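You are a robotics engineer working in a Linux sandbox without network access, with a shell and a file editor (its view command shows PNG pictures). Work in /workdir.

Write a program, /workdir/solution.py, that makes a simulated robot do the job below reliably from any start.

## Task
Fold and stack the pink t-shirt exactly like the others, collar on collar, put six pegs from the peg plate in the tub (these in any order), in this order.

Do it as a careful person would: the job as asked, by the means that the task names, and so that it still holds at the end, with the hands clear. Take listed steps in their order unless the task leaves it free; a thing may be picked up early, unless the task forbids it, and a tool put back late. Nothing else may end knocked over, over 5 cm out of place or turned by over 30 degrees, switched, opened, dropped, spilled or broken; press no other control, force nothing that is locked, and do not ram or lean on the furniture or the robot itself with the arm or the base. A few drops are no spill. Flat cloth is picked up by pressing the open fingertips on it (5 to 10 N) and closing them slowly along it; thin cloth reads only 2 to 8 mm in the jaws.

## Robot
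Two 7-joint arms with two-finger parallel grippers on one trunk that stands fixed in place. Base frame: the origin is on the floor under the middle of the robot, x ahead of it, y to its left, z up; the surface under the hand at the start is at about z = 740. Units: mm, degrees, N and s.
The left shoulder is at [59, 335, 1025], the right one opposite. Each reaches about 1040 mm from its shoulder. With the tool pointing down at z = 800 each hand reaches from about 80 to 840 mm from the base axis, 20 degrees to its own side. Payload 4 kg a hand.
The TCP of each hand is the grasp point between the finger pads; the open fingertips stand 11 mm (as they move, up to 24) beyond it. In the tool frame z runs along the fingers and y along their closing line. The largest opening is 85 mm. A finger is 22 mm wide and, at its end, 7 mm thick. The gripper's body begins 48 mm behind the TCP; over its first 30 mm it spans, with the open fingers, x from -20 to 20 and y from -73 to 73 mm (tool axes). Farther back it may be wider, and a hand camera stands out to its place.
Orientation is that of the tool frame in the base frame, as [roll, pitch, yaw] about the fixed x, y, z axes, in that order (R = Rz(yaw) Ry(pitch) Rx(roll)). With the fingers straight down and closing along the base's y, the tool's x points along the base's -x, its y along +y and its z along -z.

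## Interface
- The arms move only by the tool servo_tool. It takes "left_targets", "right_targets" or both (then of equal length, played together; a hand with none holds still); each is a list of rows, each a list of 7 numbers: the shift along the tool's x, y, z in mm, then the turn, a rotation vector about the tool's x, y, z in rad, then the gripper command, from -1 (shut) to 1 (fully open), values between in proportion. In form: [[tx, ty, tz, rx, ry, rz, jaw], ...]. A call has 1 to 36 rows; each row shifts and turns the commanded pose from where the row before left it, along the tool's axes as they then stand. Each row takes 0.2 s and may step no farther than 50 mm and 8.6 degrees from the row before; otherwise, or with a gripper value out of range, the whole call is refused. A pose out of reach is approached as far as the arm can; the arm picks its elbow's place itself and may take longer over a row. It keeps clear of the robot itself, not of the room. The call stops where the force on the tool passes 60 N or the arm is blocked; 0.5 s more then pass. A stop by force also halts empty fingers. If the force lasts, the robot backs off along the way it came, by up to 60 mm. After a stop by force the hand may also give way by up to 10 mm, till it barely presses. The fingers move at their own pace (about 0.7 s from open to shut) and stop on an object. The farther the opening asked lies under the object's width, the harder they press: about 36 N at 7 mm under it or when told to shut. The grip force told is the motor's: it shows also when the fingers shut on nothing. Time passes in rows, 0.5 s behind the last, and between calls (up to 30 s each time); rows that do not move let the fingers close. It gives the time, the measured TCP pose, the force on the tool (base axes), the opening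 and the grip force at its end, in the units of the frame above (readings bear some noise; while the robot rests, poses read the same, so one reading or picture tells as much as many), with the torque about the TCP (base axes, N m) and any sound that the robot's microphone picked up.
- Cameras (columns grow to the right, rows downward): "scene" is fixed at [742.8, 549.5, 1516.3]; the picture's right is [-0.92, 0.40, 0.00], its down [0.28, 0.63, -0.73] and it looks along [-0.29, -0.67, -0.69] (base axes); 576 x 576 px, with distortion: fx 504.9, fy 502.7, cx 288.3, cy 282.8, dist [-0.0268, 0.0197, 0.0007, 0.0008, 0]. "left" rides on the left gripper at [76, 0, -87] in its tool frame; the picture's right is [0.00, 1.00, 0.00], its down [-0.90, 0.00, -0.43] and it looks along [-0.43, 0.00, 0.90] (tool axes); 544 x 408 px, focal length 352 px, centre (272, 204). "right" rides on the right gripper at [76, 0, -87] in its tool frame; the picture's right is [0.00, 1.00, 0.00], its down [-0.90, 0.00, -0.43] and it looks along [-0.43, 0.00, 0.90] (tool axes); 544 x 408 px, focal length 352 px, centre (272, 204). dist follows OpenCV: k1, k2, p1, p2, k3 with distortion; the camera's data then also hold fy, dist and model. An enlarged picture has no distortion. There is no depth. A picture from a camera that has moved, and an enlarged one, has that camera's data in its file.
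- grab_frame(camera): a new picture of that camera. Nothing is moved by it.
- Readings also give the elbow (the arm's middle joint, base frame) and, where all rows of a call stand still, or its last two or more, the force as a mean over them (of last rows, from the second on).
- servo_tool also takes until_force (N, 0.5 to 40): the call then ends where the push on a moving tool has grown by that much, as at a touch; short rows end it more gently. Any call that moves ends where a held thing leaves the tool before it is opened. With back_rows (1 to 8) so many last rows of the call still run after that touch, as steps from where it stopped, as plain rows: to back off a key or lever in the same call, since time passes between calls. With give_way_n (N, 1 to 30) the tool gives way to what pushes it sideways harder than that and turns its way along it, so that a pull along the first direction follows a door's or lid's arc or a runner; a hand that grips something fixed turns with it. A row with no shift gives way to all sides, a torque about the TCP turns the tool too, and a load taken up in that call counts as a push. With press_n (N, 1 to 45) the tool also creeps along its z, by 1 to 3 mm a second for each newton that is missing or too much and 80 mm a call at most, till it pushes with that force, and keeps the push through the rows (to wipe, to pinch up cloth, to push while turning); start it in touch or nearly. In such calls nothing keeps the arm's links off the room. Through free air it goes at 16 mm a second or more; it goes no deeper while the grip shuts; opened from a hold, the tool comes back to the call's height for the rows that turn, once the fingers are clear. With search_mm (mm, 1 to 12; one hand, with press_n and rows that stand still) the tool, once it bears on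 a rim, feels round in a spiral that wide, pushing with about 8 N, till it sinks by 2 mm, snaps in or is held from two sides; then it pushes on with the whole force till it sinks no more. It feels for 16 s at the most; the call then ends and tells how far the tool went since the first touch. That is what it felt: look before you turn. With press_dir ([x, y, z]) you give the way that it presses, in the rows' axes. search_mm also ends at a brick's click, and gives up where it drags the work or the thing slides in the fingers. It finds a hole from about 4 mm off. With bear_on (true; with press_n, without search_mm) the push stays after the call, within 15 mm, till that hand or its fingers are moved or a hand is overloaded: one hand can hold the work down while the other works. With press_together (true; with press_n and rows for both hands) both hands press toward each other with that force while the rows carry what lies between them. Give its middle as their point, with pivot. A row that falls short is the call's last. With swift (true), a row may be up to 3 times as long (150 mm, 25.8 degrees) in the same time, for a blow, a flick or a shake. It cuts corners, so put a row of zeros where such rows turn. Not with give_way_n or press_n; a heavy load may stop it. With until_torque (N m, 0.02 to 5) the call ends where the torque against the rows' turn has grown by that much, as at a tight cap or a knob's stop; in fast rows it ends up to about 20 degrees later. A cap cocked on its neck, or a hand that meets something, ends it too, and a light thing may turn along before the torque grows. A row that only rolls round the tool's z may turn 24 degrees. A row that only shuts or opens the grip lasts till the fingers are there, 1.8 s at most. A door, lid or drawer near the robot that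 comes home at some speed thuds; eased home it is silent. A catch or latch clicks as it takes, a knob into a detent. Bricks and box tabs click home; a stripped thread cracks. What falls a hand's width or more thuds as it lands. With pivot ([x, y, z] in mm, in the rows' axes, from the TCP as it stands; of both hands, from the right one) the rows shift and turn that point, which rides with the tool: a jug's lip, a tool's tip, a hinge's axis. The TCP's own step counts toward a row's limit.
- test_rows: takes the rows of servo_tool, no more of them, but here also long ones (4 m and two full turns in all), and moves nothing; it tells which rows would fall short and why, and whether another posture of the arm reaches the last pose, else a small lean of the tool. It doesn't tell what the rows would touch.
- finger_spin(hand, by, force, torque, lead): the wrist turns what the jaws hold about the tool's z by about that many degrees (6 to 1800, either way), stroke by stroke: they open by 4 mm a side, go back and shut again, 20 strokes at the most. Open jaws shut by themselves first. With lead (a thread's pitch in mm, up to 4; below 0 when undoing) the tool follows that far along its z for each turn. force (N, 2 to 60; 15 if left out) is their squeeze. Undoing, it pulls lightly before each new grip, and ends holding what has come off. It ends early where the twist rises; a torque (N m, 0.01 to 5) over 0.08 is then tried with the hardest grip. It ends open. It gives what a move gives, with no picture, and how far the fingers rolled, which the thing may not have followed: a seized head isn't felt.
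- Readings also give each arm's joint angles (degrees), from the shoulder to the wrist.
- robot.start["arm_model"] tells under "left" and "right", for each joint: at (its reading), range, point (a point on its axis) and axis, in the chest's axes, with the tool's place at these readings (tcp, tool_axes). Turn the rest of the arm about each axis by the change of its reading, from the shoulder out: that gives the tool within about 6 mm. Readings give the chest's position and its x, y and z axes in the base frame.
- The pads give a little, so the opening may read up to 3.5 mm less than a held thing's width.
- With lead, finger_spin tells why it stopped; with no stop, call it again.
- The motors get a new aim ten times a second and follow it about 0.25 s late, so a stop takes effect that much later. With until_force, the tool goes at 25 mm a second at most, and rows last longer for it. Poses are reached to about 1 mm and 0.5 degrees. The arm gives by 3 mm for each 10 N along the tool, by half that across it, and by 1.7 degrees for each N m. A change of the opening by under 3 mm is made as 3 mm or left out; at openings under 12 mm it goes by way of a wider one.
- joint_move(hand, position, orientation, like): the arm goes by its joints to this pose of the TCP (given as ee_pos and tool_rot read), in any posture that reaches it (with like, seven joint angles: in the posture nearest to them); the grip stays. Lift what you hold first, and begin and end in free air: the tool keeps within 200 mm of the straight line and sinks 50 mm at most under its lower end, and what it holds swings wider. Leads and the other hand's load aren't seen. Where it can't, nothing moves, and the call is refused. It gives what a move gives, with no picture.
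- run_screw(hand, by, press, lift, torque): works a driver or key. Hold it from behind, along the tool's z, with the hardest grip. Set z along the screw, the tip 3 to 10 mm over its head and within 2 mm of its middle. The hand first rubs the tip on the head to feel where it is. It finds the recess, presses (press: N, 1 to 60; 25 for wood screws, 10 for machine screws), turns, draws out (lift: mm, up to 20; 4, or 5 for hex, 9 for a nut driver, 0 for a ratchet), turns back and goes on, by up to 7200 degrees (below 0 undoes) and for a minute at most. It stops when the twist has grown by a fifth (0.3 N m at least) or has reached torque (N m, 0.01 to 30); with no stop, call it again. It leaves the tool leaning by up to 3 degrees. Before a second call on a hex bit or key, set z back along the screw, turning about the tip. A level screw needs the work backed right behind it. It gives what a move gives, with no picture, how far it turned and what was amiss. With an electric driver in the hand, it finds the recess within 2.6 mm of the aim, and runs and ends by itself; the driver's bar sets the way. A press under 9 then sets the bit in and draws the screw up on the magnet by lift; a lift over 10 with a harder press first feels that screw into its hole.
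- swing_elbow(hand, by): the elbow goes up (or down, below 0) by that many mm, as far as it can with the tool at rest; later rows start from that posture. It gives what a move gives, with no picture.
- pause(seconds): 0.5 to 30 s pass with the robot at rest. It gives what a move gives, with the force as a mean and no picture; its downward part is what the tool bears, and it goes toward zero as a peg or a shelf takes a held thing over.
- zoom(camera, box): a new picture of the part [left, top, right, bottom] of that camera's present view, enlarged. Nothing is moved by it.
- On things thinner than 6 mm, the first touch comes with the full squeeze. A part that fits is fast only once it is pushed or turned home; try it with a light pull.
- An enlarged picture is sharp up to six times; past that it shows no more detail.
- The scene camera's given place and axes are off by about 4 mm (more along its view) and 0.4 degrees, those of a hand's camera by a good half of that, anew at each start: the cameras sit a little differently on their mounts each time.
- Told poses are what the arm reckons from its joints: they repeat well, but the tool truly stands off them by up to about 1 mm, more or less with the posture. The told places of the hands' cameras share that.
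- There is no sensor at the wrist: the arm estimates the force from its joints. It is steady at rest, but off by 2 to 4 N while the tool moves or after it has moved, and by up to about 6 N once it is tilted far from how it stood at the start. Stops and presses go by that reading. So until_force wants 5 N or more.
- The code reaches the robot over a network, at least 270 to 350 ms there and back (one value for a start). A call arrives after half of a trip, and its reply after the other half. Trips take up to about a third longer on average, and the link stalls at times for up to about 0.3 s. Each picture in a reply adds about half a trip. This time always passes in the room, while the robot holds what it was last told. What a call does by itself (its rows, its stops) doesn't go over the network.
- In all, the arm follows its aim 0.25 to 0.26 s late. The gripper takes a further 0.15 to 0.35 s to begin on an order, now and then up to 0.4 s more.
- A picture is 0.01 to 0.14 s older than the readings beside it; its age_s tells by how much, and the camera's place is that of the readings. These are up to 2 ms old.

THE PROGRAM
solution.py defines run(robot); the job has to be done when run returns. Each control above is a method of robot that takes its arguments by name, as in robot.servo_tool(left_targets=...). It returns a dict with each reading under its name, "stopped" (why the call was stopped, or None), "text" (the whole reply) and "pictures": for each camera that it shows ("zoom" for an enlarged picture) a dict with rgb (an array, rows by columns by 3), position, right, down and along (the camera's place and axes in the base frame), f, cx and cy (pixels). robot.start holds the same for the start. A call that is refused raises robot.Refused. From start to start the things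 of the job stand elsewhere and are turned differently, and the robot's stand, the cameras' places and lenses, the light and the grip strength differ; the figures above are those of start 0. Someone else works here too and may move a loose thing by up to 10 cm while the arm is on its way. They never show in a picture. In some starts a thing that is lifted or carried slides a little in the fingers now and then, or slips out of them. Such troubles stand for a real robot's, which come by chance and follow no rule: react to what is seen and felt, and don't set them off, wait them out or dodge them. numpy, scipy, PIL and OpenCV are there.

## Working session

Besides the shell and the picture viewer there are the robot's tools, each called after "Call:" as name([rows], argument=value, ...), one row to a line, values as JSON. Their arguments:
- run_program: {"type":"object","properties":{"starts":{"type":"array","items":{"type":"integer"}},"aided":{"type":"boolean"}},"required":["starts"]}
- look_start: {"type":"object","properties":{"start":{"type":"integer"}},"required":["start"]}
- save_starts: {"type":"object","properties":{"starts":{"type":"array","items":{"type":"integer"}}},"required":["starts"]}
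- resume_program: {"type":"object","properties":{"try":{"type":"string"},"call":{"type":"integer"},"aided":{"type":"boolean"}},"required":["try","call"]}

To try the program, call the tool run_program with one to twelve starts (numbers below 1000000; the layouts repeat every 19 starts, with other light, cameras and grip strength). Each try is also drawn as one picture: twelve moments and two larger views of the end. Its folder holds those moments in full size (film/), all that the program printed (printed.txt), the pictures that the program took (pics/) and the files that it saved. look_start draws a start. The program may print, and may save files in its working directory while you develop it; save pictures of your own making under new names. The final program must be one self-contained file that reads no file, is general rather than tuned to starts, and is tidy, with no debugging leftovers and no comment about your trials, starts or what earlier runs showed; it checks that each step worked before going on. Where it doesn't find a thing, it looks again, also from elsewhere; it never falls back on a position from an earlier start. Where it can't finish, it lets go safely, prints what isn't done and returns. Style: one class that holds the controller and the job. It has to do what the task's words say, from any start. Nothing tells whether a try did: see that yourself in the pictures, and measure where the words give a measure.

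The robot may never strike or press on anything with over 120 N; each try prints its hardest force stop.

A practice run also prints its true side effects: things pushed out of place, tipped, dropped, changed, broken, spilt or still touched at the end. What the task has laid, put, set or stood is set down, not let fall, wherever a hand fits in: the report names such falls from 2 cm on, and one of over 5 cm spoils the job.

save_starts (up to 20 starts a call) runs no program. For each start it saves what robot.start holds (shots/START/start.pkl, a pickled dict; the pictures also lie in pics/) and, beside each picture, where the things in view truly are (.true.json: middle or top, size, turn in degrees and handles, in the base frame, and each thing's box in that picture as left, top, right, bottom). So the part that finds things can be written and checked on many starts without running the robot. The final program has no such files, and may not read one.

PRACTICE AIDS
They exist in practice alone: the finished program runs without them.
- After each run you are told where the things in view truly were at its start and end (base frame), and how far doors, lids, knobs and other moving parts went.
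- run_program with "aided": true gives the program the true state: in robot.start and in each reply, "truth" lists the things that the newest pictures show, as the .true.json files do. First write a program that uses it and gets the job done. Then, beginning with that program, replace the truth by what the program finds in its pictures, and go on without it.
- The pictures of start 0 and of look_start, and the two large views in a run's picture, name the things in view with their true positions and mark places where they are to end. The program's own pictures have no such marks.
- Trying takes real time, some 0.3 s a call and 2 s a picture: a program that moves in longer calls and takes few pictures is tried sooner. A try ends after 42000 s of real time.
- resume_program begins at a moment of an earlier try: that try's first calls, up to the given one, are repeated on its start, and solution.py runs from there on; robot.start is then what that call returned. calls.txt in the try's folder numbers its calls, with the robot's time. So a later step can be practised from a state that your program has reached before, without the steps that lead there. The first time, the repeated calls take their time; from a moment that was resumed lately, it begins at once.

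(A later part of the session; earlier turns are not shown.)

```bash
cd /workdir && cat src/d_job.py
```

```text
    # ------------------------------------------------------------ the lie of the table

    def survey(self):
        """Finds the pile and the free stretch of table where the shirt can be spread."""
        for hand, y in (("left", 400), ("right", -200)):
            self.swing(hand, self.pose(hand, (494, y, 1290), 0, 85, (37, 0)))
        for hand in HANDS:
            self.chart(self.picture(hand))
        self.see_pile()
        self.chart(self.views.pop())
        self.plan_spread()
        for opening in (0, 85):
            self.chart(self.view_patch(opening))
        self.plan_spread()

    def see_pile(self):
        guess = self.pile
        for _ in range(4):
            if guess is None:
                guess = self.search(lambda picture: find_pile(picture)[0], "the pile")
            point = np.r_[guess[:2], PILE_TOP]
            self.views.append(self.view(self.best_hand(point), point, 440))
            found, whole = find_pile(self.views[-1])
            if whole and norm(found[:2] - guess[:2]) < 50:
                self.pile = found
                return
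            if found is None:
                self.views.clear()
            guess = found
        raise Mishap("the pile was not found")

    def plan_spread(self):
        """Chooses the frame for the flat shirt: collar away, clear of other things and in reach of both hands."""
        inside = np.stack(np.meshgrid([-100, -35, 35, 100], np.arange(60, 400, 65)), -1).reshape(-1, 2)
        model = np.minimum(np.vstack([SHIRT[::2], inside]), [999, SHIRT_LENGTH - 10])
        necks = self.cells[::2, ::2][self.room[::2, ::2] > 0]
        options = []
        for turn in range(-16, 17, 4):
            spread = necks[:, None] + place(np.array([0, 0, 180 + turn]), model)
            cost = (np.maximum(25 - self.lookup(self.room, spread), 0) ** 2).mean(1) + 0.3 * abs(turn)
            cost += 0.05 * np.maximum(60 - self.lookup(self.room, spread[:, np.abs(model[:, 0]) > 150]).min(1), 0)
            for hand in HANDS:
                far = necks + place(np.array([0, 0, 180 + turn]), (SIDE[hand] * 142, 0))
                cost += 0.25 * np.maximum(norm(far - SHOULDER[hand][:2]) - 930, 0)
            options.append((cost.min(), np.r_[necks[np.argmin(cost)], 180 + turn]))
        self.plan = min(options, key=lambda option: option[0])[1]
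        self.folder = self.best_hand(*(self.spot(u, v) for u in (-150, 150) for v in (100, 400)))

    def spot(self, u, v, height=0):
        return np.r_[place(self.plan, (u, v)), TABLE + height]

    def view_patch(self, opening=85):
        return self.view(self.folder, self.spot(0, 190), 680, opening)

    def see_shirt(self):
        self.ring, _ = find_pink(self.view_patch(), TABLE + 6)
        if self.ring is None:
            raise Mishap("the shirt is not on the free part of the table")

    # ------------------------------------------------------------ handling cloth

    def touch_pose(self, hand, spot, inward, turn, opening, level, slack):
        """The pose whose fingertips stand on a spot and close along the bearing `inward`, ready to turn by `turn`.

        The spot moves inward and the closing line turns as far as reach and nearby things demand."""
        inset, off, side, tilt = (a.ravel() for a in np.meshgrid(
            [0, 6, 12, 20, 30, 42], np.arange(-slack, slack + 1, 10), [-90, 90], [0, 8, -8, 16, -16, 24, -24, 30, 36, 42, 48, 54]))
        out = outward(hand, spot)
        az = out + wrap(inward + off + side - out)
        points = np.c_[spot + inset[:, None] * unit(inward), np.full(len(az), level)]
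        edges = np.c_[-9 * np.clip(tilt / 16, -1, 1), 0 * az, np.full(len(az), finger_length(opening))]
        poses = poses_at(points, az, tilt[:, None] * unit(az), opening, edges)
        bulk = [(x * wide, y * (opening / 2 + extra), z) for x in (-1, 1) for y in (-1, 0, 1)
                for wide, extra, z in ((11, 8, finger_length(opening)), (14, 22, -10), (20, 33, -48))]
        bulk += [(x, y, -80) for x in (-38, 60, 100) for y in (-30, 30)]
        bulk = poses[:, None, :3] + np.einsum("nij,kj->nki", tool_axes(poses), np.array(bulk))
        scrape = (np.maximum(10 - self.lookup(self.tip_room, bulk), 0) * (bulk[..., 2] < TABLE + 25)
                  + np.maximum(14 - self.lookup(self.hand_room, bulk), 0) * (bulk[..., 2] < TUB_RIM + 8)).max(1)
        twist = np.maximum(np.abs(az - out), np.abs(az + turn - out))
        cost = (10 * strain(hand, poses) + 6 * scrape + inset + 0.8 * np.abs(off) + 0.5 * np.abs(tilt)
                + 0.1 * twist + 10 * np.maximum(twist - 145, 0))
        return poses[np.argmin(cost)]

    def pinch(self, grips, opening=40, bias=1.0, level=TABLE, slack=30, press=3.0):
        """Pinches up cloth; a grip is (spot, bearing into the cloth, turn to follow).

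        With a bias of 1 the inner finger stays where it is, so the cloth beyond it is not dragged."""
        touch = {hand: self.touch_pose(hand, *grip, opening, level, slack) for hand, grip in grips.items()}
        self.move({hand: [self.raised(hand, pose, 170), shifted(pose, (0, 0, 80))] for hand, pose in touch.items()}, 140)
        routes = {}
        for hand, pose in touch.items():
            _, across, fingers = tool_axes(pose).T
            across = across * np.sign(across[:2] @ unit(grips[hand][1]))
            pressed = shifted(pose, (0, 0, -press))
            routes[hand] = [shifted(pose, (0, 0, 16)), (pressed, 10), pressed]
            for gap in [*np.arange(opening - 14, 0, -14), 0, 0, 0]:
                rise = fingers * (finger_length(opening) - finger_length(gap))
                routes[hand].append(shifted(pressed, rise + across * bias * (opening - max(gap, 4)) / 2, gap))
        self.move(routes)
        self.confirm_grip(grips)

    def confirm_grip(self, hands):
        for _ in range(3):
            if max(self.now[hand + "_opening"] for hand in hands) > 11:
                self.now = self.robot.pause(seconds=0.7)
        if min(self.now[hand + "_opening"] for hand in hands) < EMPTY:
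            self.let_go({hand: np.zeros(2) for hand in hands})
            raise Mishap("the fingers caught no cloth")
        self.holding = set(hands)

    def let_go(self, ways, comb=0, opening=40):
        """Opens the hands and draws them off, each its own way; `comb` mm of that stroke the cloth flat."""
        self.holding = set()
        routes = {}
        for hand, way in ways.items():
            start, way = shifted(self.aim[hand], opening=opening), np.r_[way, 0]
            stroke = (shifted(start, way * comb + (0, 0, 2)), 14) if comb else shifted(start, way * 6 + (0, 0, 14))
            routes[hand] = [start, start, stroke, shifted(start, way * (comb + 12) + (0, 0, 60))]
        self.move(routes)

    def arc(self, hand, target, turn, lean, rise, count=7):
        """Waypoints that carry held cloth over to a target, as a page is turned."""
        start, route = self.tip(hand), []
        for part in np.arange(1, count + 1) / count:
            way = 0.35 * (1 - np.cos(np.pi * part)) + 0.3 * part
            point = start + (target - start) * way + (0, 0, rise * norm(target - start) * np.sin(np.pi * part))
            route.append(self.pose(hand, point, self.aim[hand][3] + turn * way, 0, (1 - way) * self.aim[hand][4:6] + way * np.asarray(lean)))
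        return route

    def lay_with_both(self, turns, waypoints):
        """Lifts what both hands hold and lays it toward the robot; a waypoint is (span, v, height, lean)."""
        ahead = -unit(self.plan[2])
        routes = {hand: [self.pose(hand, self.spot(SIDE[hand] * span / 2, v, height), self.aim[hand][3] + turns[hand], 0, lean * ahead)
                         for span, v, height, lean in waypoints] for hand in HANDS}
        self.move({hand: [shifted(self.aim[hand], (0, 0, 60)), routes[hand][0]] for hand in HANDS})
        self.move({hand: routes[hand][1:] for hand in HANDS}, 45)
        self.let_go({hand: -ahead for hand in HANDS})

    # ------------------------------------------------------------ spreading the shirt

    def draw_out_heap(self):
        """Takes the heap by its crown and trails it over the table, which leaves the sleeves at its tail."""
        def whole_heap(picture):
            ring, whole = find_pink(picture, TABLE + 25)
            return middle(ring) if ring is not None else None

        centre = self.search(whole_heap, "the pink shirt")
        hand = self.best_hand(np.r_[centre, TABLE + 65], self.spot(0, 40, 50))
        for _ in range(3):
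            seen = whole_heap(self.view(hand, np.r_[centre, TABLE + 25], 450))
            if seen is None:
                raise Mishap("the pink shirt was not found")
            centre, off = seen, norm(seen - centre)
            if off < 40:
                break
        self.log("heap", centre)
        az = 21
        crown = self.pose(hand, np.r_[centre + 14 * unit(az), HEAP_TOP - 46], az, 85, 35 * unit(az))
        self.move({hand: [shifted(crown, (-50, -15, 120)), shifted(crown, (-30, -10, 50)), (crown, 30), shifted(crown, opening=0)]})
        self.confirm_grip([hand])
        self.move({hand: [shifted(self.aim[hand], (-15, 0, 60)), self.pose(hand, np.r_[centre - (45, 0), 1110], lean=crown[4:6])]}, 100)
        self.trail(hand, -90 + self.plan[2] - 180)

    def trail(self, hand, az):
        reach = [norm(self.spot(0, 250) - SHOULDER[each]) for each in HANDS]
        u = np.clip(0.1 * (reach[0] - reach[1]), -45, 45)
        self.move({hand: self.pose(hand, self.spot(u, 315, 340), az)}, 100)
        self.move({hand: [self.pose(hand, self.spot(u, v, height)) for v, height in ((315, 246), (175, 136), (35, 46))]})
        self.let_go({hand: np.zeros(2)}, opening=70)

    def spread_by_sleeves(self):
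        grips = {}
        for hand in HANDS:
            tip, inward = corner(self.ring, unit(heading(self.plan, (SIDE[hand], 0.55))))
            grips[hand] = (tip + 16 * inward, bearing(inward), 0)
            self.log("sleeve", tip, bearing(inward))
        self.pinch(grips, bias=0.5, slack=70)
        span = self.K["span"]
        self.lay_with_both({hand: 0 for hand in HANDS}, [(span, 110, 420, 30), (span, 45, 385, 45), (span, 85, 305, 45),
                                                         (span, 240, 135, 25), (340, 385, 40, 0), (290, 415, 14, 0)])

    def turn_over_by_hem(self):
        grips = {}
        for hand in HANDS:
            tip, inward = corner(self.ring, unit(heading(self.plan, (0.6 * SIDE[hand], -1))))
            grips[hand] = (tip + 16 * inward, heading(self.plan, (-SIDE[hand], 1)), -90 * SIDE[hand])
            self.log("hem", local(self.plan, tip), bearing(inward))
        self.pinch(grips, bias=0.5)
        span = 284
        self.lay_with_both({hand: -90 * SIDE[hand] for hand in HANDS}, [(span, 40, 464, 30), (span, -22, 428, 45), (span, 14, 358, 45),
                                                                        (span, 196, 156, 25), (span, 378, 36, 0), (span, 416, 8, 0)])

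    # ------------------------------------------------------------ folding

    def track(self, still):
        """Looks again and moves the shirt's frame with the part of the outline that should be unchanged."""
        before = local(self.frame, self.ring[::6])
        self.see_shirt()
        frame, _ = register(before[still(*before.T)], self.ring, self.frame)
        self.log("track", frame - self.frame)
        self.frame = frame

    def edge(self, side, v):
        """How far out the outline lies on one side at a level v."""
        outline = local(self.frame, self.ring)
        level = np.abs(outline[:, 1] - v) < 15
        return (side * outline[level, 0]).max() if level.any() else 0.0

    def fold_side(self, side, line):
        """Folds the sleeve, then the hem corner of one side over the line u = side * line."""
        hand, over = self.folder, unit(heading(self.frame, (-side, 0)))
        tip, _ = corner(self.ring, unit(heading(self.frame, (side, -0.15))), local(self.frame, self.ring)[:, 1] < 260)
        self.pinch({hand: (tip + 13 * over + 4 * unit(self.frame[2]), heading(self.frame, (-side, 0.1)), 0)}, slack=60)
        u, v = local(self.frame, self.tip(hand)[:2])
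        K = self.K
        target = np.r_[place(self.frame, (side * (2 * line + K["sk"]) - u, v)), TABLE + K["sz"] + (8 if side < 0 else 0)]
        self.log("sleeve tip", local(self.frame, tip), "held", u, v, "line", line)
        self.move({hand: self.arc(hand, target, 0, -K["slean"] * over, 0.36)}, 35)
        self.let_go({hand: over}, K["scomb"], K["sop"])
        self.track(lambda u, v: side * u < 55)
        self.log("edges", [self.edge(side, v) for v in (60, 130, 200)])

        tip, inward = corner(self.ring, unit(heading(self.frame, (side, 0.7))), local(self.frame, self.ring)[:, 1] > 300)
        turn = float(np.clip(2 * wrap(bearing(over) - bearing(inward)), -100, 100)) if K["hturn"] is None else -side * K["hturn"]
        self.pinch({hand: (tip + 16 * inward, bearing(inward), turn)})
        depth = norm(self.tip(hand)[:2] - tip) / np.sqrt(2)
        target = np.r_[place(self.frame, (side * (2 * line - SHIRT_WIDTH / 2 + depth + K["hk"]), SHIRT_LENGTH - depth + K["hv"])), TABLE + K["hz"]]
        self.log("hem tip", local(self.frame, tip), bearing(inward), "depth", depth, "turn", turn)
        self.move({hand: self.arc(hand, target, turn, -K["hlean"] * over, 0.42, 5)}, 35)
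        self.let_go({hand: over}, 0, K["hop"])
        self.track(lambda u, v: (v < 40) | (side * u < 55))
        self.log("edges", [self.edge(side, v) for v in (60, 130, 200, 300, 390)])

    def fold_in_half(self):
        """Brings the hem up to the collar with both hands. Where a hand cannot reach so far, the hem is
        first lifted high enough to draw the whole shirt nearer."""
        K = self.K
        up = -unit(self.frame[2])
        outline = local(self.frame, self.ring)
        left, right = self.edge(1, 385), self.edge(-1, 385)
        grips = {}
        for hand in HANDS:
            u = (left - right) / 2 + SIDE[hand] * max((left + right) / 2 - K["fu"], 63)
            v = outline[np.abs(outline[:, 0] - u) < 15, 1].max()
            grips[hand] = (place(self.frame, (u, v - 16)), bearing(up) - SIDE[hand] * K["fc"], 0)
        self.pinch(grips, bias=0.5)
        held = {hand: local(self.frame, self.tip(hand)[:2]) for hand in HANDS}
        centre = (self.edge(1, 100) - self.edge(-1, 100)) / 2
        half_span = (held["left"][0] - held["right"][0]) / 2
        leans = {hand: 25 * up - 20 * unit(heading(self.frame, (SIDE[hand], 0))) for hand in HANDS}
        for draw in (0, 70, 100, 130, 160, 190):
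            ends = {hand: np.r_[place(self.frame, (centre + SIDE[hand] * half_span, K["fv"] + draw)), TABLE + 22] for hand in HANDS}
            if all(norm(self.pose(hand, ends[hand], lean=leans[hand])[4:6]) < 56 for hand in HANDS):
                break
        self.log("half", held, centre, "draw", draw)
        if draw:
            self.move({hand: [self.pose(hand, self.tip(hand) + (0, 0, height), lean=self.aim[hand][4:6])
                              for height in (60, 72 + 1.13 * draw, 150)] for hand in HANDS}, 30)
        self.move({hand: self.arc(hand, ends[hand], 0, leans[hand], 0.2 if draw else 0.36, 8) for hand in HANDS}, 35)
        self.let_go({hand: up for hand in HANDS}, K["fcomb"])
        self.see_shirt()
        self.log("packet", box(self.ring), "in frame", local(self.frame, self.ring).min(0), local(self.frame, self.ring).max(0))

    def stack(self):
        """Lifts the folded shirt by its fold, turns it round and lays it on the pile from the collar end."""
        K = self.K
        self.see_pile()
        self.see_shirt()
        centre, _, _, along = box(self.ring)
        packet = np.r_[centre, self.frame[2] + wrap(along - self.frame[2], 90)]
        outline = local(packet, self.ring)
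        fold_end = outline[:, 1] > outline[:, 1].max() - 60
        u = (outline[fold_end, 0].min() + outline[fold_end, 0].max()) / 2
        v = outline[np.abs(outline[:, 0] - u) < 25, 1].max()
        spot, up = place(packet, (u, v - K["tdepth"])), -unit(packet[2])
        hand = self.best_hand(np.r_[spot, TABLE], np.r_[place(self.pile, (0, 100)), PILE_TOP + 200])
        turn = wrap(self.pile[2] - bearing(up)) + 180 * SIDE[hand]
        self.pinch({hand: (spot, bearing(up), turn)}, K["top"], K["tbias"], slack=0)
        az, lifted = self.aim[hand][3] + turn, self.tip(hand)
        self.move({hand: [self.pose(hand, lifted + np.r_[up * ahead, height]) for ahead, height in ((25, 80), (120, 320))]})
        route = [self.pose(hand, np.r_[place(self.pile, (0, K["tend"] - PILE_LENGTH / 2 + ahead)), PILE_TOP + height], az, 0,
                           lean * unit(self.pile[2]), rather=self.pile[2]) for ahead, height, lean in K["tpath"]]
        self.log("route", np.array(route))
        self.move({hand: route[0]}, 60)
        self.move({hand: route[1:]}, 30)
        self.let_go({hand: -unit(self.pile[2])}, K["tcomb"], K["trel"])
        ring, _ = find_pink(self.view(hand, np.r_[self.pile[:2], PILE_TOP], 440), PILE_TOP + 10)
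        self.log("stacked", self.pile, local(self.pile, ring).min(0), local(self.pile, ring).max(0), "fill", area(ring) / np.prod(box(ring)[1:3]))

    def do_shirt(self):
        self.draw_out_heap()
        self.see_shirt()
        self.spread_by_sleeves()
        self.see_shirt()
        self.turn_over_by_hem()
        self.see_shirt()
        self.frame, misfit = fit_shirt(self.ring)
        self.log("fit", self.frame - self.plan, misfit.mean())
        if misfit.mean() > 14:
            raise Mishap("the shirt does not lie flat")
        self.fold_side(1, PILE_WIDTH / 2)
        first = np.mean([self.edge(1, v) for v in (130, 250, 380)])
        self.fold_side(-1, PILE_WIDTH / 2 + np.clip(0.5 * (PILE_WIDTH / 2 - first), -10, 10))
        self.fold_in_half()
        self.stack()
```

Call:
run_program(starts=[0,1,2,3,4,5,6,8,10,11,15,16], aided=true)

```text
start 0: the program ran to its end; ended at 228 s after 85 calls; force stops 0; side effects: none; picture: runs/013_start0/film.png
truly, at the start (base frame, mm): pink t-shirt middle [868.0, -22.0, 772.0], its own corners (two of the hem, then the upper outer ends) [[947.0, -19.0, 741.0], [875.0, -26.0, 741.0], [820.0, 77.0, 741.0], [922.0, -100.0, 741.0]], the middle of its top edge [784.0, 2.0, 745.0], 20% lying open; peg middle [449.0, 68.0, 752.0], turned -159.0 degrees; tub top [640.0, 22.0, 744.0], turned -6.0 degrees; peg middle [443.0, 107.0, 752.0], turned 18.0 degrees; peg middle [497.0, -36.0, 752.0], turned 21.0 degrees; peg middle [476.0, -3.0, 752.0], turned -161.0 degrees; peg middle [470.0, 36.0, 752.0], turned 25.0 degrees; peg middle [422.0, 139.0, 752.0], turned -156.0 degrees; grooved post middle [600.0, 315.0, 829.0], turned -90.0 degrees; grooved post middle [600.0, 365.0, 829.0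], turned -90.0 degrees; corner knob middle [520.0, 310.0, 752.0], turned -90.0 degrees; grooved post middle [600.0, 415.0, 829.0], turned -90.0 degrees; peg plate middle [460.0, 52.0, 745.0], turned -159.0 degrees; corner knob middle [520.0, 365.0, 752.0], turned -90.0 degrees; top frame middle [400.0, 320.0, 745.0], turned -90.0 degrees; tub middle [640.0, 22.0, 778.0], turned -6.0 degrees
truly, at the end (base frame, mm): pink t-shirt middle [473.0, -738.0, 804.0], its own corners (two of the hem, then the upper outer ends) [[518.0, -664.0, 792.0], [595.0, -759.0, 789.0], [451.0, -725.0, 807.0], [485.0, -741.0, 793.0]], the middle of its top edge [541.0, -701.0, 787.0], 27% lying open; peg middle [449.0, 68.0, 752.0], turned -159.0 degrees; tub top [640.0, 24.0, 744.0], turned -6.0 degrees; peg middle [443.0, 107.0, 752.0], turned 18.0 degrees; peg middle [497.0, -36.0, 752.0], turned 21.0 degrees; peg middle [476.0, -3.0, 752.0], turned -161.0 degrees; peg middle [470.0, 36.0, 752.0], turned 25.0 degrees; peg middle [422.0, 139.0, 752.0], turned -156.0 degrees; folded blue t-shirt middle [487.0, -738.0, 775.0], turned -62.0 degrees; folded yellow t-shirt middle [493.0, -734.0, 754.0], turned -65.0 degrees; grooved post middle [600.0, 315.0, 829.0], turned -90.0 degrees; clothes tray middle [490.0, -732.0, 746.0], turned -64.0 degrees; grooved post middle [600.0, 365.0, 829.0], turned -90.0 degrees; grooved post middle [600.0, 415.0, 829.0], turned -90.0 degrees; corner knob middle [520.0, 310.0, 752.0], turned -90.0 degrees; top frame middle [400.0, 320.0, 745.0], turned -90.0 degrees

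start 1: the program ran to its end; ended at 233 s after 81 calls; force stops 0; side effects: none; picture: runs/013_start1/film.png
truly, at the start (base frame, mm): pink t-shirt middle [765.0, -65.0, 772.0], its own corners (two of the hem, then the upper outer ends) [[844.0, -64.0, 741.0], [771.0, -69.0, 741.0], [719.0, 36.0, 741.0], [817.0, -144.0, 741.0]], the middle of its top edge [682.0, -39.0, 745.0], 21% lying open; peg middle [393.0, -45.0, 752.0], turned -165.0 degrees; tub top [590.0, -16.0, 744.0], turned -11.0 degrees; peg middle [389.0, -6.0, 752.0], turned 18.0 degrees; peg middle [412.0, -79.0, 752.0], turned 21.0 degrees; peg middle [365.0, 66.0, 752.0], turned 16.0 degrees; peg middle [345.0, 100.0, 752.0], turned -162.0 degrees; peg middle [369.0, 27.0, 752.0], turned -158.0 degrees; grooved post middle [550.0, 315.0, 829.0], turned -90.0 degrees; grooved post middle [550.0, 365.0, 829.0], turned -90.0 degrees; corner knob middle [470.0, 310.0, 752.0], turned -90.0 degrees; grooved post middle [550.0, 415.0, 829.0], turned -90.0 degrees; corner knob middle [470.0, 365.0, 752.0], turned -90.0 degrees; top frame middle [350.0, 320.0, 745.0], turned -90.0 degrees; corner knob middle [470.0, 420.0, 752.0], turned -90.0 degrees; tub middle [590.0, -16.0, 778.0], turned -11.0 degrees
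truly, at the end (base frame, mm): pink t-shirt middle [441.0, -701.0, 804.0], its own corners (two of the hem, then the upper outer ends) [[538.0, -658.0, 788.0], [520.0, -765.0, 787.0], [557.0, -740.0, 792.0], [439.0, -703.0, 809.0]], the middle of its top edge [498.0, -755.0, 810.0], 28% lying open; peg middle [393.0, -45.0, 752.0], turned -165.0 degrees; tub top [591.0, -11.0, 744.0], turned -10.0 degrees; peg middle [389.0, -6.0, 752.0], turned 18.0 degrees; peg middle [412.0, -79.0, 752.0], turned 21.0 degrees; peg middle [365.0, 66.0, 752.0], turned 16.0 degrees; peg middle [345.0, 100.0, 752.0], turned -162.0 degrees; peg middle [369.0, 27.0, 752.0], turned -158.0 degrees; folded blue t-shirt middle [434.0, -702.0, 775.0], turned -98.0 degrees; grooved post middle [550.0, 315.0, 829.0], turned -90.0 degrees; grooved post middle [550.0, 365.0, 829.0], turned -90.0 degrees; clothes tray middle [440.0, -698.0, 746.0], turned -99.0 degrees; grooved post middle [550.0, 415.0, 829.0], turned -90.0 degrees; corner knob middle [470.0, 310.0, 752.0], turned -90.0 degrees; corner knob middle [470.0, 365.0, 752.0], turned -90.0 degrees; top frame middle [350.0, 320.0, 745.0], turned -90.0 degrees

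start 2: the program ran to its end; ended at 221 s after 81 calls; force stops 0; side effects: none; picture: runs/013_start2/film.png
truly, at the start (base frame, mm): pink t-shirt middle [784.0, 12.0, 772.0], its own corners (two of the hem, then the upper outer ends) [[863.0, 19.0, 741.0], [791.0, 9.0, 741.0], [732.0, 109.0, 741.0], [842.0, -63.0, 741.0]], the middle of its top edge [700.0, 32.0, 745.0], 21% lying open; peg middle [317.0, -100.0, 752.0], turned -17.0 degrees; tub top [597.0, 16.0, 744.0], turned 7.0 degrees; peg middle [348.0, 10.0, 752.0], turned 164.0 degrees; peg middle [374.0, 81.0, 752.0], turned 160.0 degrees; peg middle [323.0, -62.0, 752.0], turned 157.0 degrees; peg middle [343.0, -29.0, 752.0], turned -20.0 degrees; peg middle [368.0, 43.0, 752.0], turned -22.0 degrees; grooved post middle [550.0, 315.0, 829.0], turned -90.0 degrees; grooved post middle [550.0, 365.0, 829.0], turned -90.0 degrees; corner knob middle [470.0, 310.0, 752.0], turned -90.0 degrees; tub middle [597.0, 16.0, 778.0], turned 7.0 degrees; grooved post middle [550.0, 415.0, 829.0], turned -90.0 degrees; top frame middle [350.0, 320.0, 745.0], turned -90.0 degrees; peg plate middle [346.0, -10.0, 745.0], turned -20.0 degrees; corner knob middle [470.0, 365.0, 752.0], turned -90.0 degrees
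truly, at the end (base frame, mm): pink t-shirt middle [411.0, -627.0, 802.0], its own corners (two of the hem, then the upper outer ends) [[550.0, -615.0, 786.0], [486.0, -738.0, 793.0], [422.0, -616.0, 811.0], [417.0, -659.0, 797.0]], the middle of its top edge [493.0, -656.0, 790.0], 26% lying open; peg middle [317.0, -100.0, 752.0], turned -17.0 degrees; tub top [597.0, 23.0, 744.0], turned 7.0 degrees; peg middle [348.0, 10.0, 752.0], turned 164.0 degrees; peg middle [374.0, 81.0, 752.0], turned 160.0 degrees; peg middle [323.0, -62.0, 752.0], turned 157.0 degrees; peg middle [343.0, -29.0, 752.0], turned -20.0 degrees; peg middle [368.0, 43.0, 752.0], turned -22.0 degrees; folded blue t-shirt middle [430.0, -647.0, 775.0], turned -112.0 degrees; grooved post middle [550.0, 315.0, 829.0], turned -90.0 degrees; grooved post middle [550.0, 365.0, 829.0], turned -90.0 degrees; folded yellow t-shirt middle [439.0, -643.0, 754.0], turned -115.0 degrees; clothes tray middle [437.0, -645.0, 746.0], turned -114.0 degrees; grooved post middle [550.0, 415.0, 829.0], turned -90.0 degrees; corner knob middle [470.0, 310.0, 752.0], turned -90.0 degrees; corner knob middle [470.0, 365.0, 752.0], turned -90.0 degrees

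start 3: the program ran to its end; ended at 230 s after 77 calls; force stops 0; side effects: none; picture: runs/013_start3/film.png
truly, at the start (base frame, mm): pink t-shirt middle [829.0, 50.0, 772.0], its own corners (two of the hem, then the upper outer ends) [[908.0, 52.0, 741.0], [835.0, 46.0, 741.0], [782.0, 150.0, 741.0], [881.0, -29.0, 741.0]], the middle of its top edge [746.0, 75.0, 745.0], 20% lying open; peg middle [448.0, -13.0, 752.0], turned 7.0 degrees; tub top [640.0, 90.0, 744.0], turned 3.0 degrees; peg middle [452.0, -88.0, 752.0], turned 3.0 degrees; peg middle [434.0, 101.0, 752.0], turned -174.0 degrees; peg middle [438.0, 25.0, 752.0], turned -177.0 degrees; peg middle [442.0, -51.0, 752.0], turned -179.0 degrees; peg middle [444.0, 63.0, 752.0], turned 0.0 degrees; grooved post middle [600.0, 365.0, 829.0], turned -90.0 degrees; grooved post middle [600.0, 415.0, 829.0], turned -90.0 degrees; corner knob middle [520.0, 360.0, 752.0], turned -90.0 degrees; grooved post middle [600.0, 465.0, 829.0], turned -90.0 degrees; top frame middle [400.0, 370.0, 745.0], turned -90.0 degrees; corner knob middle [520.0, 415.0, 752.0], turned -90.0 degrees; tub middle [640.0, 90.0, 778.0], turned 3.0 degrees; peg plate middle [443.0, 6.0, 745.0], turned -177.0 degrees
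truly, at the end (base frame, mm): pink t-shirt middle [495.0, -669.0, 805.0], its own corners (two of the hem, then the upper outer ends) [[618.0, -656.0, 778.0], [582.0, -728.0, 786.0], [501.0, -667.0, 809.0], [519.0, -706.0, 791.0]], the middle of its top edge [584.0, -712.0, 798.0], 24% lying open; peg middle [448.0, -13.0, 752.0], turned 7.0 degrees; tub top [640.0, 90.0, 744.0], turned 3.0 degrees; peg middle [452.0, -88.0, 752.0], turned 3.0 degrees; peg middle [434.0, 101.0, 752.0], turned -174.0 degrees; peg middle [438.0, 25.0, 752.0], turned -177.0 degrees; peg middle [442.0, -51.0, 752.0], turned -179.0 degrees; peg middle [444.0, 63.0, 752.0], turned 0.0 degrees; folded blue t-shirt middle [484.0, -653.0, 775.0], turned -100.0 degrees; folded yellow t-shirt middle [493.0, -656.0, 754.0], turned -103.0 degrees; clothes tray middle [490.0, -650.0, 746.0], turned -101.0 degrees; grooved post middle [600.0, 365.0, 829.0], turned -90.0 degrees; grooved post middle [600.0, 415.0, 829.0], turned -90.0 degrees; corner knob middle [520.0, 360.0, 752.0], turned -90.0 degrees; top frame middle [400.0, 370.0, 745.0], turned -90.0 degrees; grooved post middle [600.0, 465.0, 829.0], turned -90.0 degrees

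start 4: the program ran to its end; ended at 177 s after 60 calls; force stops 0; side effects: none; picture: runs/013_start4/film.png
truly, at the start (base frame, mm): pink t-shirt middle [737.0, 227.0, 772.0], its own corners (two of the hem, then the upper outer ends) [[816.0, 216.0, 741.0], [743.0, 222.0, 741.0], [708.0, 333.0, 741.0], [776.0, 140.0, 741.0]], the middle of its top edge [659.0, 265.0, 745.0], 21% lying open; peg middle [352.0, 322.0, 752.0], turned 167.0 degrees; tub top [537.0, 312.0, 744.0], turned -1.0 degrees; peg middle [335.0, 248.0, 752.0], turned 171.0 degrees; peg middle [318.0, 174.0, 752.0], turned 164.0 degrees; peg middle [334.0, 209.0, 752.0], turned -13.0 degrees; peg middle [351.0, 283.0, 752.0], turned -15.0 degrees; peg middle [317.0, 135.0, 752.0], turned -10.0 degrees; grooved post middle [500.0, 565.0, 829.0], turned -90.0 degrees; grooved post middle [500.0, 615.0, 829.0], turned -90.0 degrees; grooved post middle [500.0, 665.0, 829.0], turned -90.0 degrees; corner knob middle [420.0, 560.0, 752.0], turned -90.0 degrees; peg plate middle [335.0, 228.0, 745.0], turned -13.0 degrees; corner knob middle [420.0, 615.0, 752.0], turned -90.0 degrees; tub middle [537.0, 312.0, 778.0], turned -1.0 degrees; top frame middle [300.0, 570.0, 745.0], turned -90.0 degrees
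truly, at the end (base frame, mm): pink t-shirt middle [426.0, -80.0, 749.0], its own corners (two of the hem, then the upper outer ends) [[230.0, -128.0, 761.0], [225.0, -49.0, 759.0], [534.0, -68.0, 760.0], [539.0, -98.0, 757.0]], the middle of its top edge [597.0, -60.0, 742.0], 56% lying open; peg middle [352.0, 322.0, 752.0], turned 167.0 degrees; tub top [537.0, 312.0, 744.0], turned -1.0 degrees; peg middle [335.0, 248.0, 752.0], turned 171.0 degrees; peg middle [318.0, 174.0, 752.0], turned 164.0 degrees; peg middle [334.0, 209.0, 752.0], turned -13.0 degrees; peg middle [351.0, 283.0, 752.0], turned -15.0 degrees; peg middle [317.0, 135.0, 752.0], turned -10.0 degrees; peg plate middle [335.0, 228.0, 745.0], turned -13.0 degrees; folded blue t-shirt middle [366.0, -434.0, 775.0], turned -83.0 degrees; folded yellow t-shirt middle [378.0, -424.0, 754.0], turned -85.0 degrees; clothes tray middle [371.0, -429.0, 746.0], turned -84.0 degrees; tub middle [537.0, 312.0, 778.0], turned -1.0 degrees
EXC

start 5: the program ran to its end; ended at 231 s after 83 calls; force stops 0; side effects: none; picture: runs/013_start5/film.png
truly, at the start (base frame, mm): pink t-shirt middle [833.0, 338.0, 772.0], its own corners (two of the hem, then the upper outer ends) [[913.0, 337.0, 741.0], [840.0, 334.0, 741.0], [791.0, 440.0, 741.0], [883.0, 257.0, 741.0]], the middle of its top edge [751.0, 367.0, 745.0], 20% lying open; peg middle [414.0, 311.0, 752.0], turned -168.0 degrees; peg middle [378.0, 459.0, 752.0], turned -163.0 degrees; peg middle [413.0, 350.0, 752.0], turned 18.0 degrees; peg middle [395.0, 424.0, 752.0], turned 11.0 degrees; peg middle [431.0, 276.0, 752.0], turned 14.0 degrees; peg middle [396.0, 385.0, 752.0], turned -166.0 degrees; peg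 plate middle [405.0, 367.0, 745.0], turned -166.0 degrees; top frame middle [400.0, 670.0, 745.0], turned -90.0 degrees; grooved post middle [600.0, 665.0, 829.0], turned -90.0 degrees; corner knob middle [520.0, 660.0, 752.0], turned -90.0 degrees; grooved post middle [600.0, 715.0, 829.0], turned -90.0 degrees; corner knob middle [520.0, 715.0, 752.0], turned -90.0 degrees; tub middle [643.0, 406.0, 778.0], turned -13.0 degrees; grooved post middle [600.0, 765.0, 829.0], turned -90.0 degrees; corner knob middle [520.0, 770.0, 752.0], turned -90.0 degrees
truly, at the end (base frame, mm): pink t-shirt middle [504.0, -418.0, 808.0], its own corners (two of the hem, then the upper outer ends) [[575.0, -446.0, 792.0], [518.0, -495.0, 787.0], [544.0, -472.0, 786.0], [626.0, -359.0, 774.0]], the middle of its top edge [531.0, -440.0, 787.0], 27% lying open; peg middle [414.0, 311.0, 752.0], turned -168.0 degrees; tub top [643.0, 406.0, 744.0], turned -13.0 degrees; peg middle [378.0, 459.0, 752.0], turned -163.0 degrees; peg middle [413.0, 350.0, 752.0], turned 18.0 degrees; peg middle [395.0, 424.0, 752.0], turned 11.0 degrees; peg middle [431.0, 276.0, 752.0], turned 14.0 degrees; peg middle [396.0, 385.0, 752.0], turned -166.0 degrees; folded blue t-shirt middle [492.0, -399.0, 775.0], turned -112.0 degrees; folded yellow t-shirt middle [501.0, -394.0, 754.0], turned -115.0 degrees; clothes tray middle [498.0, -396.0, 746.0], turned -113.0 degrees; peg plate middle [405.0, 367.0, 745.0], turned -166.0 degrees

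start 6: the program ran to its end; ended at 68 s after 26 calls; force stops 0; side effects: child tee is still touched; picture: runs/013_start6/film.png
truly, at the start (base frame, mm): pink t-shirt middle [934.0, -155.0, 772.0], its own corners (two of the hem, then the upper outer ends) [[1012.0, -140.0, 741.0], [941.0, -158.0, 741.0], [872.0, -64.0, 741.0], [999.0, -224.0, 741.0]], the middle of its top edge [848.0, -144.0, 745.0], 21% lying open; peg middle [468.0, -137.0, 752.0], turned -1.0 degrees; peg middle [461.0, -213.0, 752.0], turned -5.0 degrees; peg middle [456.0, -174.0, 752.0], turned 173.0 degrees; peg middle [475.0, -61.0, 752.0], turned -8.0 degrees; peg middle [470.0, -23.0, 752.0], turned 178.0 degrees; peg middle [463.0, -98.0, 752.0], turned 175.0 degrees; top frame middle [500.0, 170.0, 745.0], turned -90.0 degrees; grooved post middle [700.0, 165.0, 829.0], turned -90.0 degrees; corner knob middle [620.0, 160.0, 752.0], turned -90.0 degrees; peg plate middle [465.0, -118.0, 745.0], turned 175.0 degrees; grooved post middle [700.0, 215.0, 829.0], turned -90.0 degrees; corner knob middle [620.0, 215.0, 752.0], turned -90.0 degrees; grooved post middle [700.0, 265.0, 829.0], turned -90.0 degrees; corner knob middle [620.0, 270.0, 752.0], turned -90.0 degrees
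truly, at the end (base frame, mm): pink t-shirt middle [681.0, -396.0, 942.0], its own corners (two of the hem, then the upper outer ends) [[717.0, -575.0, 810.0], [655.0, -416.0, 742.0], [700.0, -308.0, 846.0], [687.0, -550.0, 1102.0]], the middle of its top edge [672.0, -271.0, 1093.0], 15% lying open; peg middle [468.0, -137.0, 752.0], turned -1.0 degrees; peg middle [461.0, -213.0, 752.0], turned -5.0 degrees; peg middle [456.0, -174.0, 752.0], turned 173.0 degrees; peg middle [475.0, -61.0, 752.0], turned -8.0 degrees; peg middle [470.0, -23.0, 752.0], turned 178.0 degrees; peg middle [463.0, -98.0, 752.0], turned 175.0 degrees; tub middle [741.0, -193.0, 778.0], turned -13.0 degrees; leaflet middle [969.0, -540.0, 873.0], turned -90.0 degrees; folded blue t-shirt middle [585.0, -813.0, 775.0], turned -105.0 degrees
EXC

start 8: the program ran to its end; ended at 223 s after 81 calls; force stops 0; side effects: none; picture: runs/013_start8/film.png
truly, at the start (base frame, mm): pink t-shirt middle [839.0, 165.0, 772.0], its own corners (two of the hem, then the upper outer ends) [[915.0, 188.0, 741.0], [847.0, 163.0, 741.0], [768.0, 250.0, 741.0], [911.0, 103.0, 741.0]], the middle of its top edge [752.0, 168.0, 745.0], 20% lying open; peg middle [440.0, 227.0, 752.0], turned 164.0 degrees; tub top [643.0, 143.0, 744.0], turned 10.0 degrees; peg middle [414.0, 155.0, 752.0], turned 157.0 degrees; peg middle [409.0, 117.0, 752.0], turned -17.0 degrees; peg middle [460.0, 260.0, 752.0], turned -22.0 degrees; peg middle [465.0, 298.0, 752.0], turned 160.0 degrees; peg middle [434.0, 188.0, 752.0], turned -20.0 degrees; grooved post middle [600.0, 465.0, 829.0], turned -90.0 degrees; grooved post middle [600.0, 515.0, 829.0], turned -90.0 degrees; corner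 knob middle [520.0, 460.0, 752.0], turned -90.0 degrees; grooved post middle [600.0, 565.0, 829.0], turned -90.0 degrees; corner knob middle [520.0, 515.0, 752.0], turned -90.0 degrees; top frame middle [400.0, 470.0, 745.0], turned -90.0 degrees; peg plate middle [437.0, 208.0, 745.0], turned -20.0 degrees; corner knob middle [520.0, 570.0, 752.0], turned -90.0 degrees
truly, at the end (base frame, mm): pink t-shirt middle [451.0, -538.0, 809.0], its own corners (two of the hem, then the upper outer ends) [[551.0, -487.0, 797.0], [516.0, -572.0, 787.0], [534.0, -558.0, 790.0], [487.0, -535.0, 791.0]], the middle of its top edge [487.0, -560.0, 791.0], 24% lying open; peg middle [440.0, 227.0, 752.0], turned 164.0 degrees; tub top [645.0, 145.0, 744.0], turned 10.0 degrees; peg middle [414.0, 155.0, 752.0], turned 157.0 degrees; peg middle [409.0, 117.0, 752.0], turned -17.0 degrees; peg middle [460.0, 260.0, 752.0], turned -22.0 degrees; peg middle [465.0, 298.0, 752.0], turned 160.0 degrees; peg middle [434.0, 188.0, 752.0], turned -20.0 degrees; folded blue t-shirt middle [450.0, -540.0, 775.0], turned -90.0 degrees; clothes tray middle [455.0, -536.0, 746.0], turned -92.0 degrees; peg plate middle [437.0, 208.0, 745.0], turned -20.0 degrees; grooved post middle [600.0, 465.0, 829.0], turned -90.0 degrees; grooved post middle [600.0, 515.0, 829.0], turned -90.0 degrees

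start 10: the program ran to its end; ended at 188 s after 62 calls; force stops 0; side effects: none; picture: runs/013_start10/film.png
truly, at the start (base frame, mm): pink t-shirt middle [749.0, 424.0, 772.0], its own corners (two of the hem, then the upper outer ends) [[828.0, 427.0, 741.0], [756.0, 420.0, 741.0], [701.0, 523.0, 741.0], [803.0, 346.0, 741.0]], the middle of its top edge [665.0, 447.0, 745.0], 21% lying open; peg middle [369.0, 451.0, 752.0], turned -34.0 degrees; tub top [552.0, 426.0, 744.0], turned 1.0 degrees; peg middle [292.0, 320.0, 752.0], turned -31.0 degrees; peg middle [331.0, 385.0, 752.0], turned -27.0 degrees; peg middle [305.0, 356.0, 752.0], turned 147.0 degrees; peg middle [382.0, 487.0, 752.0], turned 152.0 degrees; peg middle [343.0, 422.0, 752.0], turned 149.0 degrees; grooved post middle [500.0, 765.0, 829.0], turned -90.0 degrees; tub middle [552.0, 426.0, 778.0], turned 1.0 degrees; grooved post middle [500.0, 815.0, 829.0], turned -90.0 degrees; corner knob middle [420.0, 760.0, 752.0], turned -90.0 degrees; peg plate middle [337.0, 403.0, 745.0], turned 149.0 degrees; corner knob middle [420.0, 815.0, 752.0], turned -90.0 degrees; top frame middle [300.0, 770.0, 745.0], turned -90.0 degrees; folded blue t-shirt middle [364.0, -213.0, 775.0], turned -89.0 degrees
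truly, at the end (base frame, mm): pink t-shirt middle [408.0, 106.0, 749.0], its own corners (two of the hem, then the upper outer ends) [[206.0, 42.0, 751.0], [181.0, 131.0, 748.0], [505.0, 125.0, 761.0], [532.0, 120.0, 770.0]], the middle of its top edge [595.0, 141.0, 743.0], 50% lying open; peg middle [369.0, 451.0, 752.0], turned -34.0 degrees; tub top [552.0, 426.0, 744.0], turned 1.0 degrees; peg middle [292.0, 320.0, 752.0], turned -31.0 degrees; peg middle [331.0, 385.0, 752.0], turned -27.0 degrees; peg middle [305.0, 356.0, 752.0], turned 147.0 degrees; peg middle [382.0, 487.0, 752.0], turned 152.0 degrees; peg middle [343.0, 422.0, 752.0], turned 149.0 degrees; folded blue t-shirt middle [364.0, -213.0, 775.0], turned -89.0 degrees; folded yellow t-shirt middle [374.0, -209.0, 754.0], turned -91.0 degrees; clothes tray middle [369.0, -208.0, 746.0], turned -90.0 degrees; peg plate middle [337.0, 403.0, 745.0], turned 149.0 degrees
EXC

start 11: the program ran to its end; ended at 81 s after 31 calls; force stops 0; side effects: none; picture: runs/013_start11/film.png
truly, at the start (base frame, mm): pink t-shirt middle [843.0, -287.0, 772.0], its own corners (two of the hem, then the upper outer ends) [[919.0, -264.0, 741.0], [851.0, -289.0, 741.0], [772.0, -202.0, 741.0], [914.0, -349.0, 741.0]], the middle of its top edge [756.0, -284.0, 745.0], 20% lying open; peg middle [405.0, -319.0, 752.0], turned 13.0 degrees; tub top [635.0, -279.0, 744.0], turned -5.0 degrees; peg middle [391.0, -244.0, 752.0], turned 10.0 degrees; peg middle [362.0, -134.0, 752.0], turned -170.0 degrees; peg middle [376.0, -208.0, 752.0], turned -166.0 degrees; peg middle [390.0, -283.0, 752.0], turned -173.0 degrees; peg middle [377.0, -169.0, 752.0], turned 8.0 degrees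; grooved post middle [600.0, 65.0, 829.0], turned -90.0 degrees; grooved post middle [600.0, 115.0, 829.0], turned -90.0 degrees; grooved post middle [600.0, 165.0, 829.0], turned -90.0 degrees; corner knob middle [520.0, 60.0, 752.0], turned -90.0 degrees; corner knob middle [520.0, 115.0, 752.0], turned -90.0 degrees; top frame middle [400.0, 70.0, 745.0], turned -90.0 degrees; corner knob middle [520.0, 170.0, 752.0], turned -90.0 degrees; folded blue t-shirt middle [468.0, -902.0, 775.0], turned -66.0 degrees
truly, at the end (base frame, mm): pink t-shirt middle [483.0, -573.0, 749.0], its own corners (two of the hem, then the upper outer ends) [[712.0, -689.0, 744.0], [640.0, -387.0, 752.0], [293.0, -472.0, 744.0], [366.0, -750.0, 750.0]], the middle of its top edge [372.0, -583.0, 744.0], 71% lying open; peg middle [405.0, -319.0, 752.0], turned 13.0 degrees; peg middle [391.0, -244.0, 752.0], turned 10.0 degrees; peg middle [362.0, -134.0, 752.0], turned -170.0 degrees; peg middle [376.0, -208.0, 752.0], turned -166.0 degrees; peg middle [390.0, -283.0, 752.0], turned -173.0 degrees; peg middle [377.0, -169.0, 752.0], turned 8.0 degrees; tub middle [641.0, -272.0, 778.0], turned -6.0 degrees; leaflet middle [869.0, -640.0, 873.0], turned -90.0 degrees; peg plate middle [383.0, -226.0, 745.0], turned 10.0 degrees
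EXC

start 15: the program ran to its end; ended at 171 s after 65 calls; force stops 1, the hardest at 71 N; side effects: none; picture: runs/013_start15/film.png
truly, at the start (base frame, mm): pink t-shirt middle [903.0, 109.0, 772.0], its own corners (two of the hem, then the upper outer ends) [[981.0, 100.0, 741.0], [909.0, 104.0, 741.0], [870.0, 214.0, 741.0], [944.0, 24.0, 741.0]], the middle of its top edge [823.0, 144.0, 745.0], 21% lying open; peg middle [420.0, 173.0, 752.0], turned 41.0 degrees; peg middle [524.0, 62.0, 752.0], turned 46.0 degrees; peg middle [472.0, 117.0, 752.0], turned 43.0 degrees; peg middle [388.0, 195.0, 752.0], turned -137.0 degrees; peg middle [492.0, 84.0, 752.0], turned -140.0 degrees; peg middle [440.0, 139.0, 752.0], turned -133.0 degrees; grooved post middle [650.0, 415.0, 829.0], turned -90.0 degrees; top frame middle [450.0, 420.0, 745.0], turned -90.0 degrees; grooved post middle [650.0, 465.0, 829.0], turned -90.0 degrees; corner knob middle [570.0, 410.0, 752.0], turned -90.0 degrees; peg plate middle [456.0, 128.0, 745.0], turned 43.0 degrees; corner knob middle [570.0, 465.0, 752.0], turned -90.0 degrees; grooved post middle [650.0, 515.0, 829.0], turned -90.0 degrees; corner knob middle [570.0, 520.0, 752.0], turned -90.0 degrees; tub middle [690.0, 129.0, 778.0], turned -9.0 degrees
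truly, at the end (base frame, mm): pink t-shirt middle [642.0, -181.0, 754.0], its own corners (two of the hem, then the upper outer ends) [[752.0, -221.0, 765.0], [731.0, -189.0, 756.0], [643.0, -116.0, 749.0], [655.0, -167.0, 756.0]], the middle of its top edge [738.0, -169.0, 742.0], 27% lying open; tub top [690.0, 129.0, 744.0], turned -9.0 degrees; tub middle [690.0, 129.0, 778.0], turned -9.0 degrees; leaflet middle [919.0, -290.0, 873.0], turned -90.0 degrees; peg plate middle [456.0, 128.0, 745.0], turned 43.0 degrees
EXC

start 16: the program ran to its end; ended at 226 s after 82 calls; force stops 0; side effects: none; picture: runs/013_start16/film.png
truly, at the start (base frame, mm): pink t-shirt middle [774.0, 98.0, 772.0], its own corners (two of the hem, then the upper outer ends) [[852.0, 108.0, 741.0], [781.0, 95.0, 741.0], [717.0, 194.0, 741.0], [834.0, 26.0, 741.0]], the middle of its top edge [688.0, 115.0, 745.0], 20% lying open; peg middle [344.0, 8.0, 752.0], turned -179.0 degrees; tub top [579.0, 161.0, 744.0], turned -21.0 degrees; peg middle [345.0, 123.0, 752.0], turned 0.0 degrees; peg middle [354.0, -29.0, 752.0], turned 3.0 degrees; peg middle [349.0, 47.0, 752.0], turned 7.0 degrees; peg middle [335.0, 160.0, 752.0], turned -174.0 degrees; peg middle [339.0, 84.0, 752.0], turned -177.0 degrees; grooved post middle [550.0, 415.0, 829.0], turned -90.0 degrees; grooved post middle [550.0, 465.0, 829.0], turned -90.0 degrees; tub middle [579.0, 161.0, 778.0], turned -21.0 degrees; corner knob middle [470.0, 410.0, 752.0], turned -90.0 degrees; grooved post middle [550.0, 515.0, 829.0], turned -90.0 degrees; corner knob middle [470.0, 465.0, 752.0], turned -90.0 degrees; top frame middle [350.0, 420.0, 745.0], turned -90.0 degrees; corner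 knob middle [470.0, 520.0, 752.0], turned -90.0 degrees
truly, at the end (base frame, mm): pink t-shirt middle [383.0, -523.0, 798.0], its own corners (two of the hem, then the upper outer ends) [[511.0, -427.0, 742.0], [457.0, -630.0, 795.0], [401.0, -500.0, 794.0], [388.0, -562.0, 796.0]], the middle of its top edge [465.0, -546.0, 797.0], 29% lying open; peg middle [344.0, 8.0, 752.0], turned -179.0 degrees; tub top [579.0, 161.0, 744.0], turned -21.0 degrees; peg middle [345.0, 123.0, 752.0], turned 0.0 degrees; peg middle [354.0, -29.0, 752.0], turned 3.0 degrees; peg middle [349.0, 47.0, 752.0], turned 7.0 degrees; peg middle [335.0, 160.0, 752.0], turned -174.0 degrees; peg middle [339.0, 84.0, 752.0], turned -177.0 degrees; folded blue t-shirt middle [406.0, -545.0, 775.0], turned -109.0 degrees; folded yellow t-shirt middle [416.0, -543.0, 754.0], turned -111.0 degrees; clothes tray middle [413.0, -542.0, 746.0], turned -110.0 degrees; grooved post middle [550.0, 415.0, 829.0], turned -90.0 degrees; grooved post middle [550.0, 465.0, 829.0], turned -90.0 degrees; tub middle [579.0, 161.0, 778.0], turned -21.0 degrees; corner knob middle [470.0, 410.0, 752.0], turned -90.0 degrees; grooved post middle [550.0, 515.0, 829.0], turned -90.0 degrees
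```

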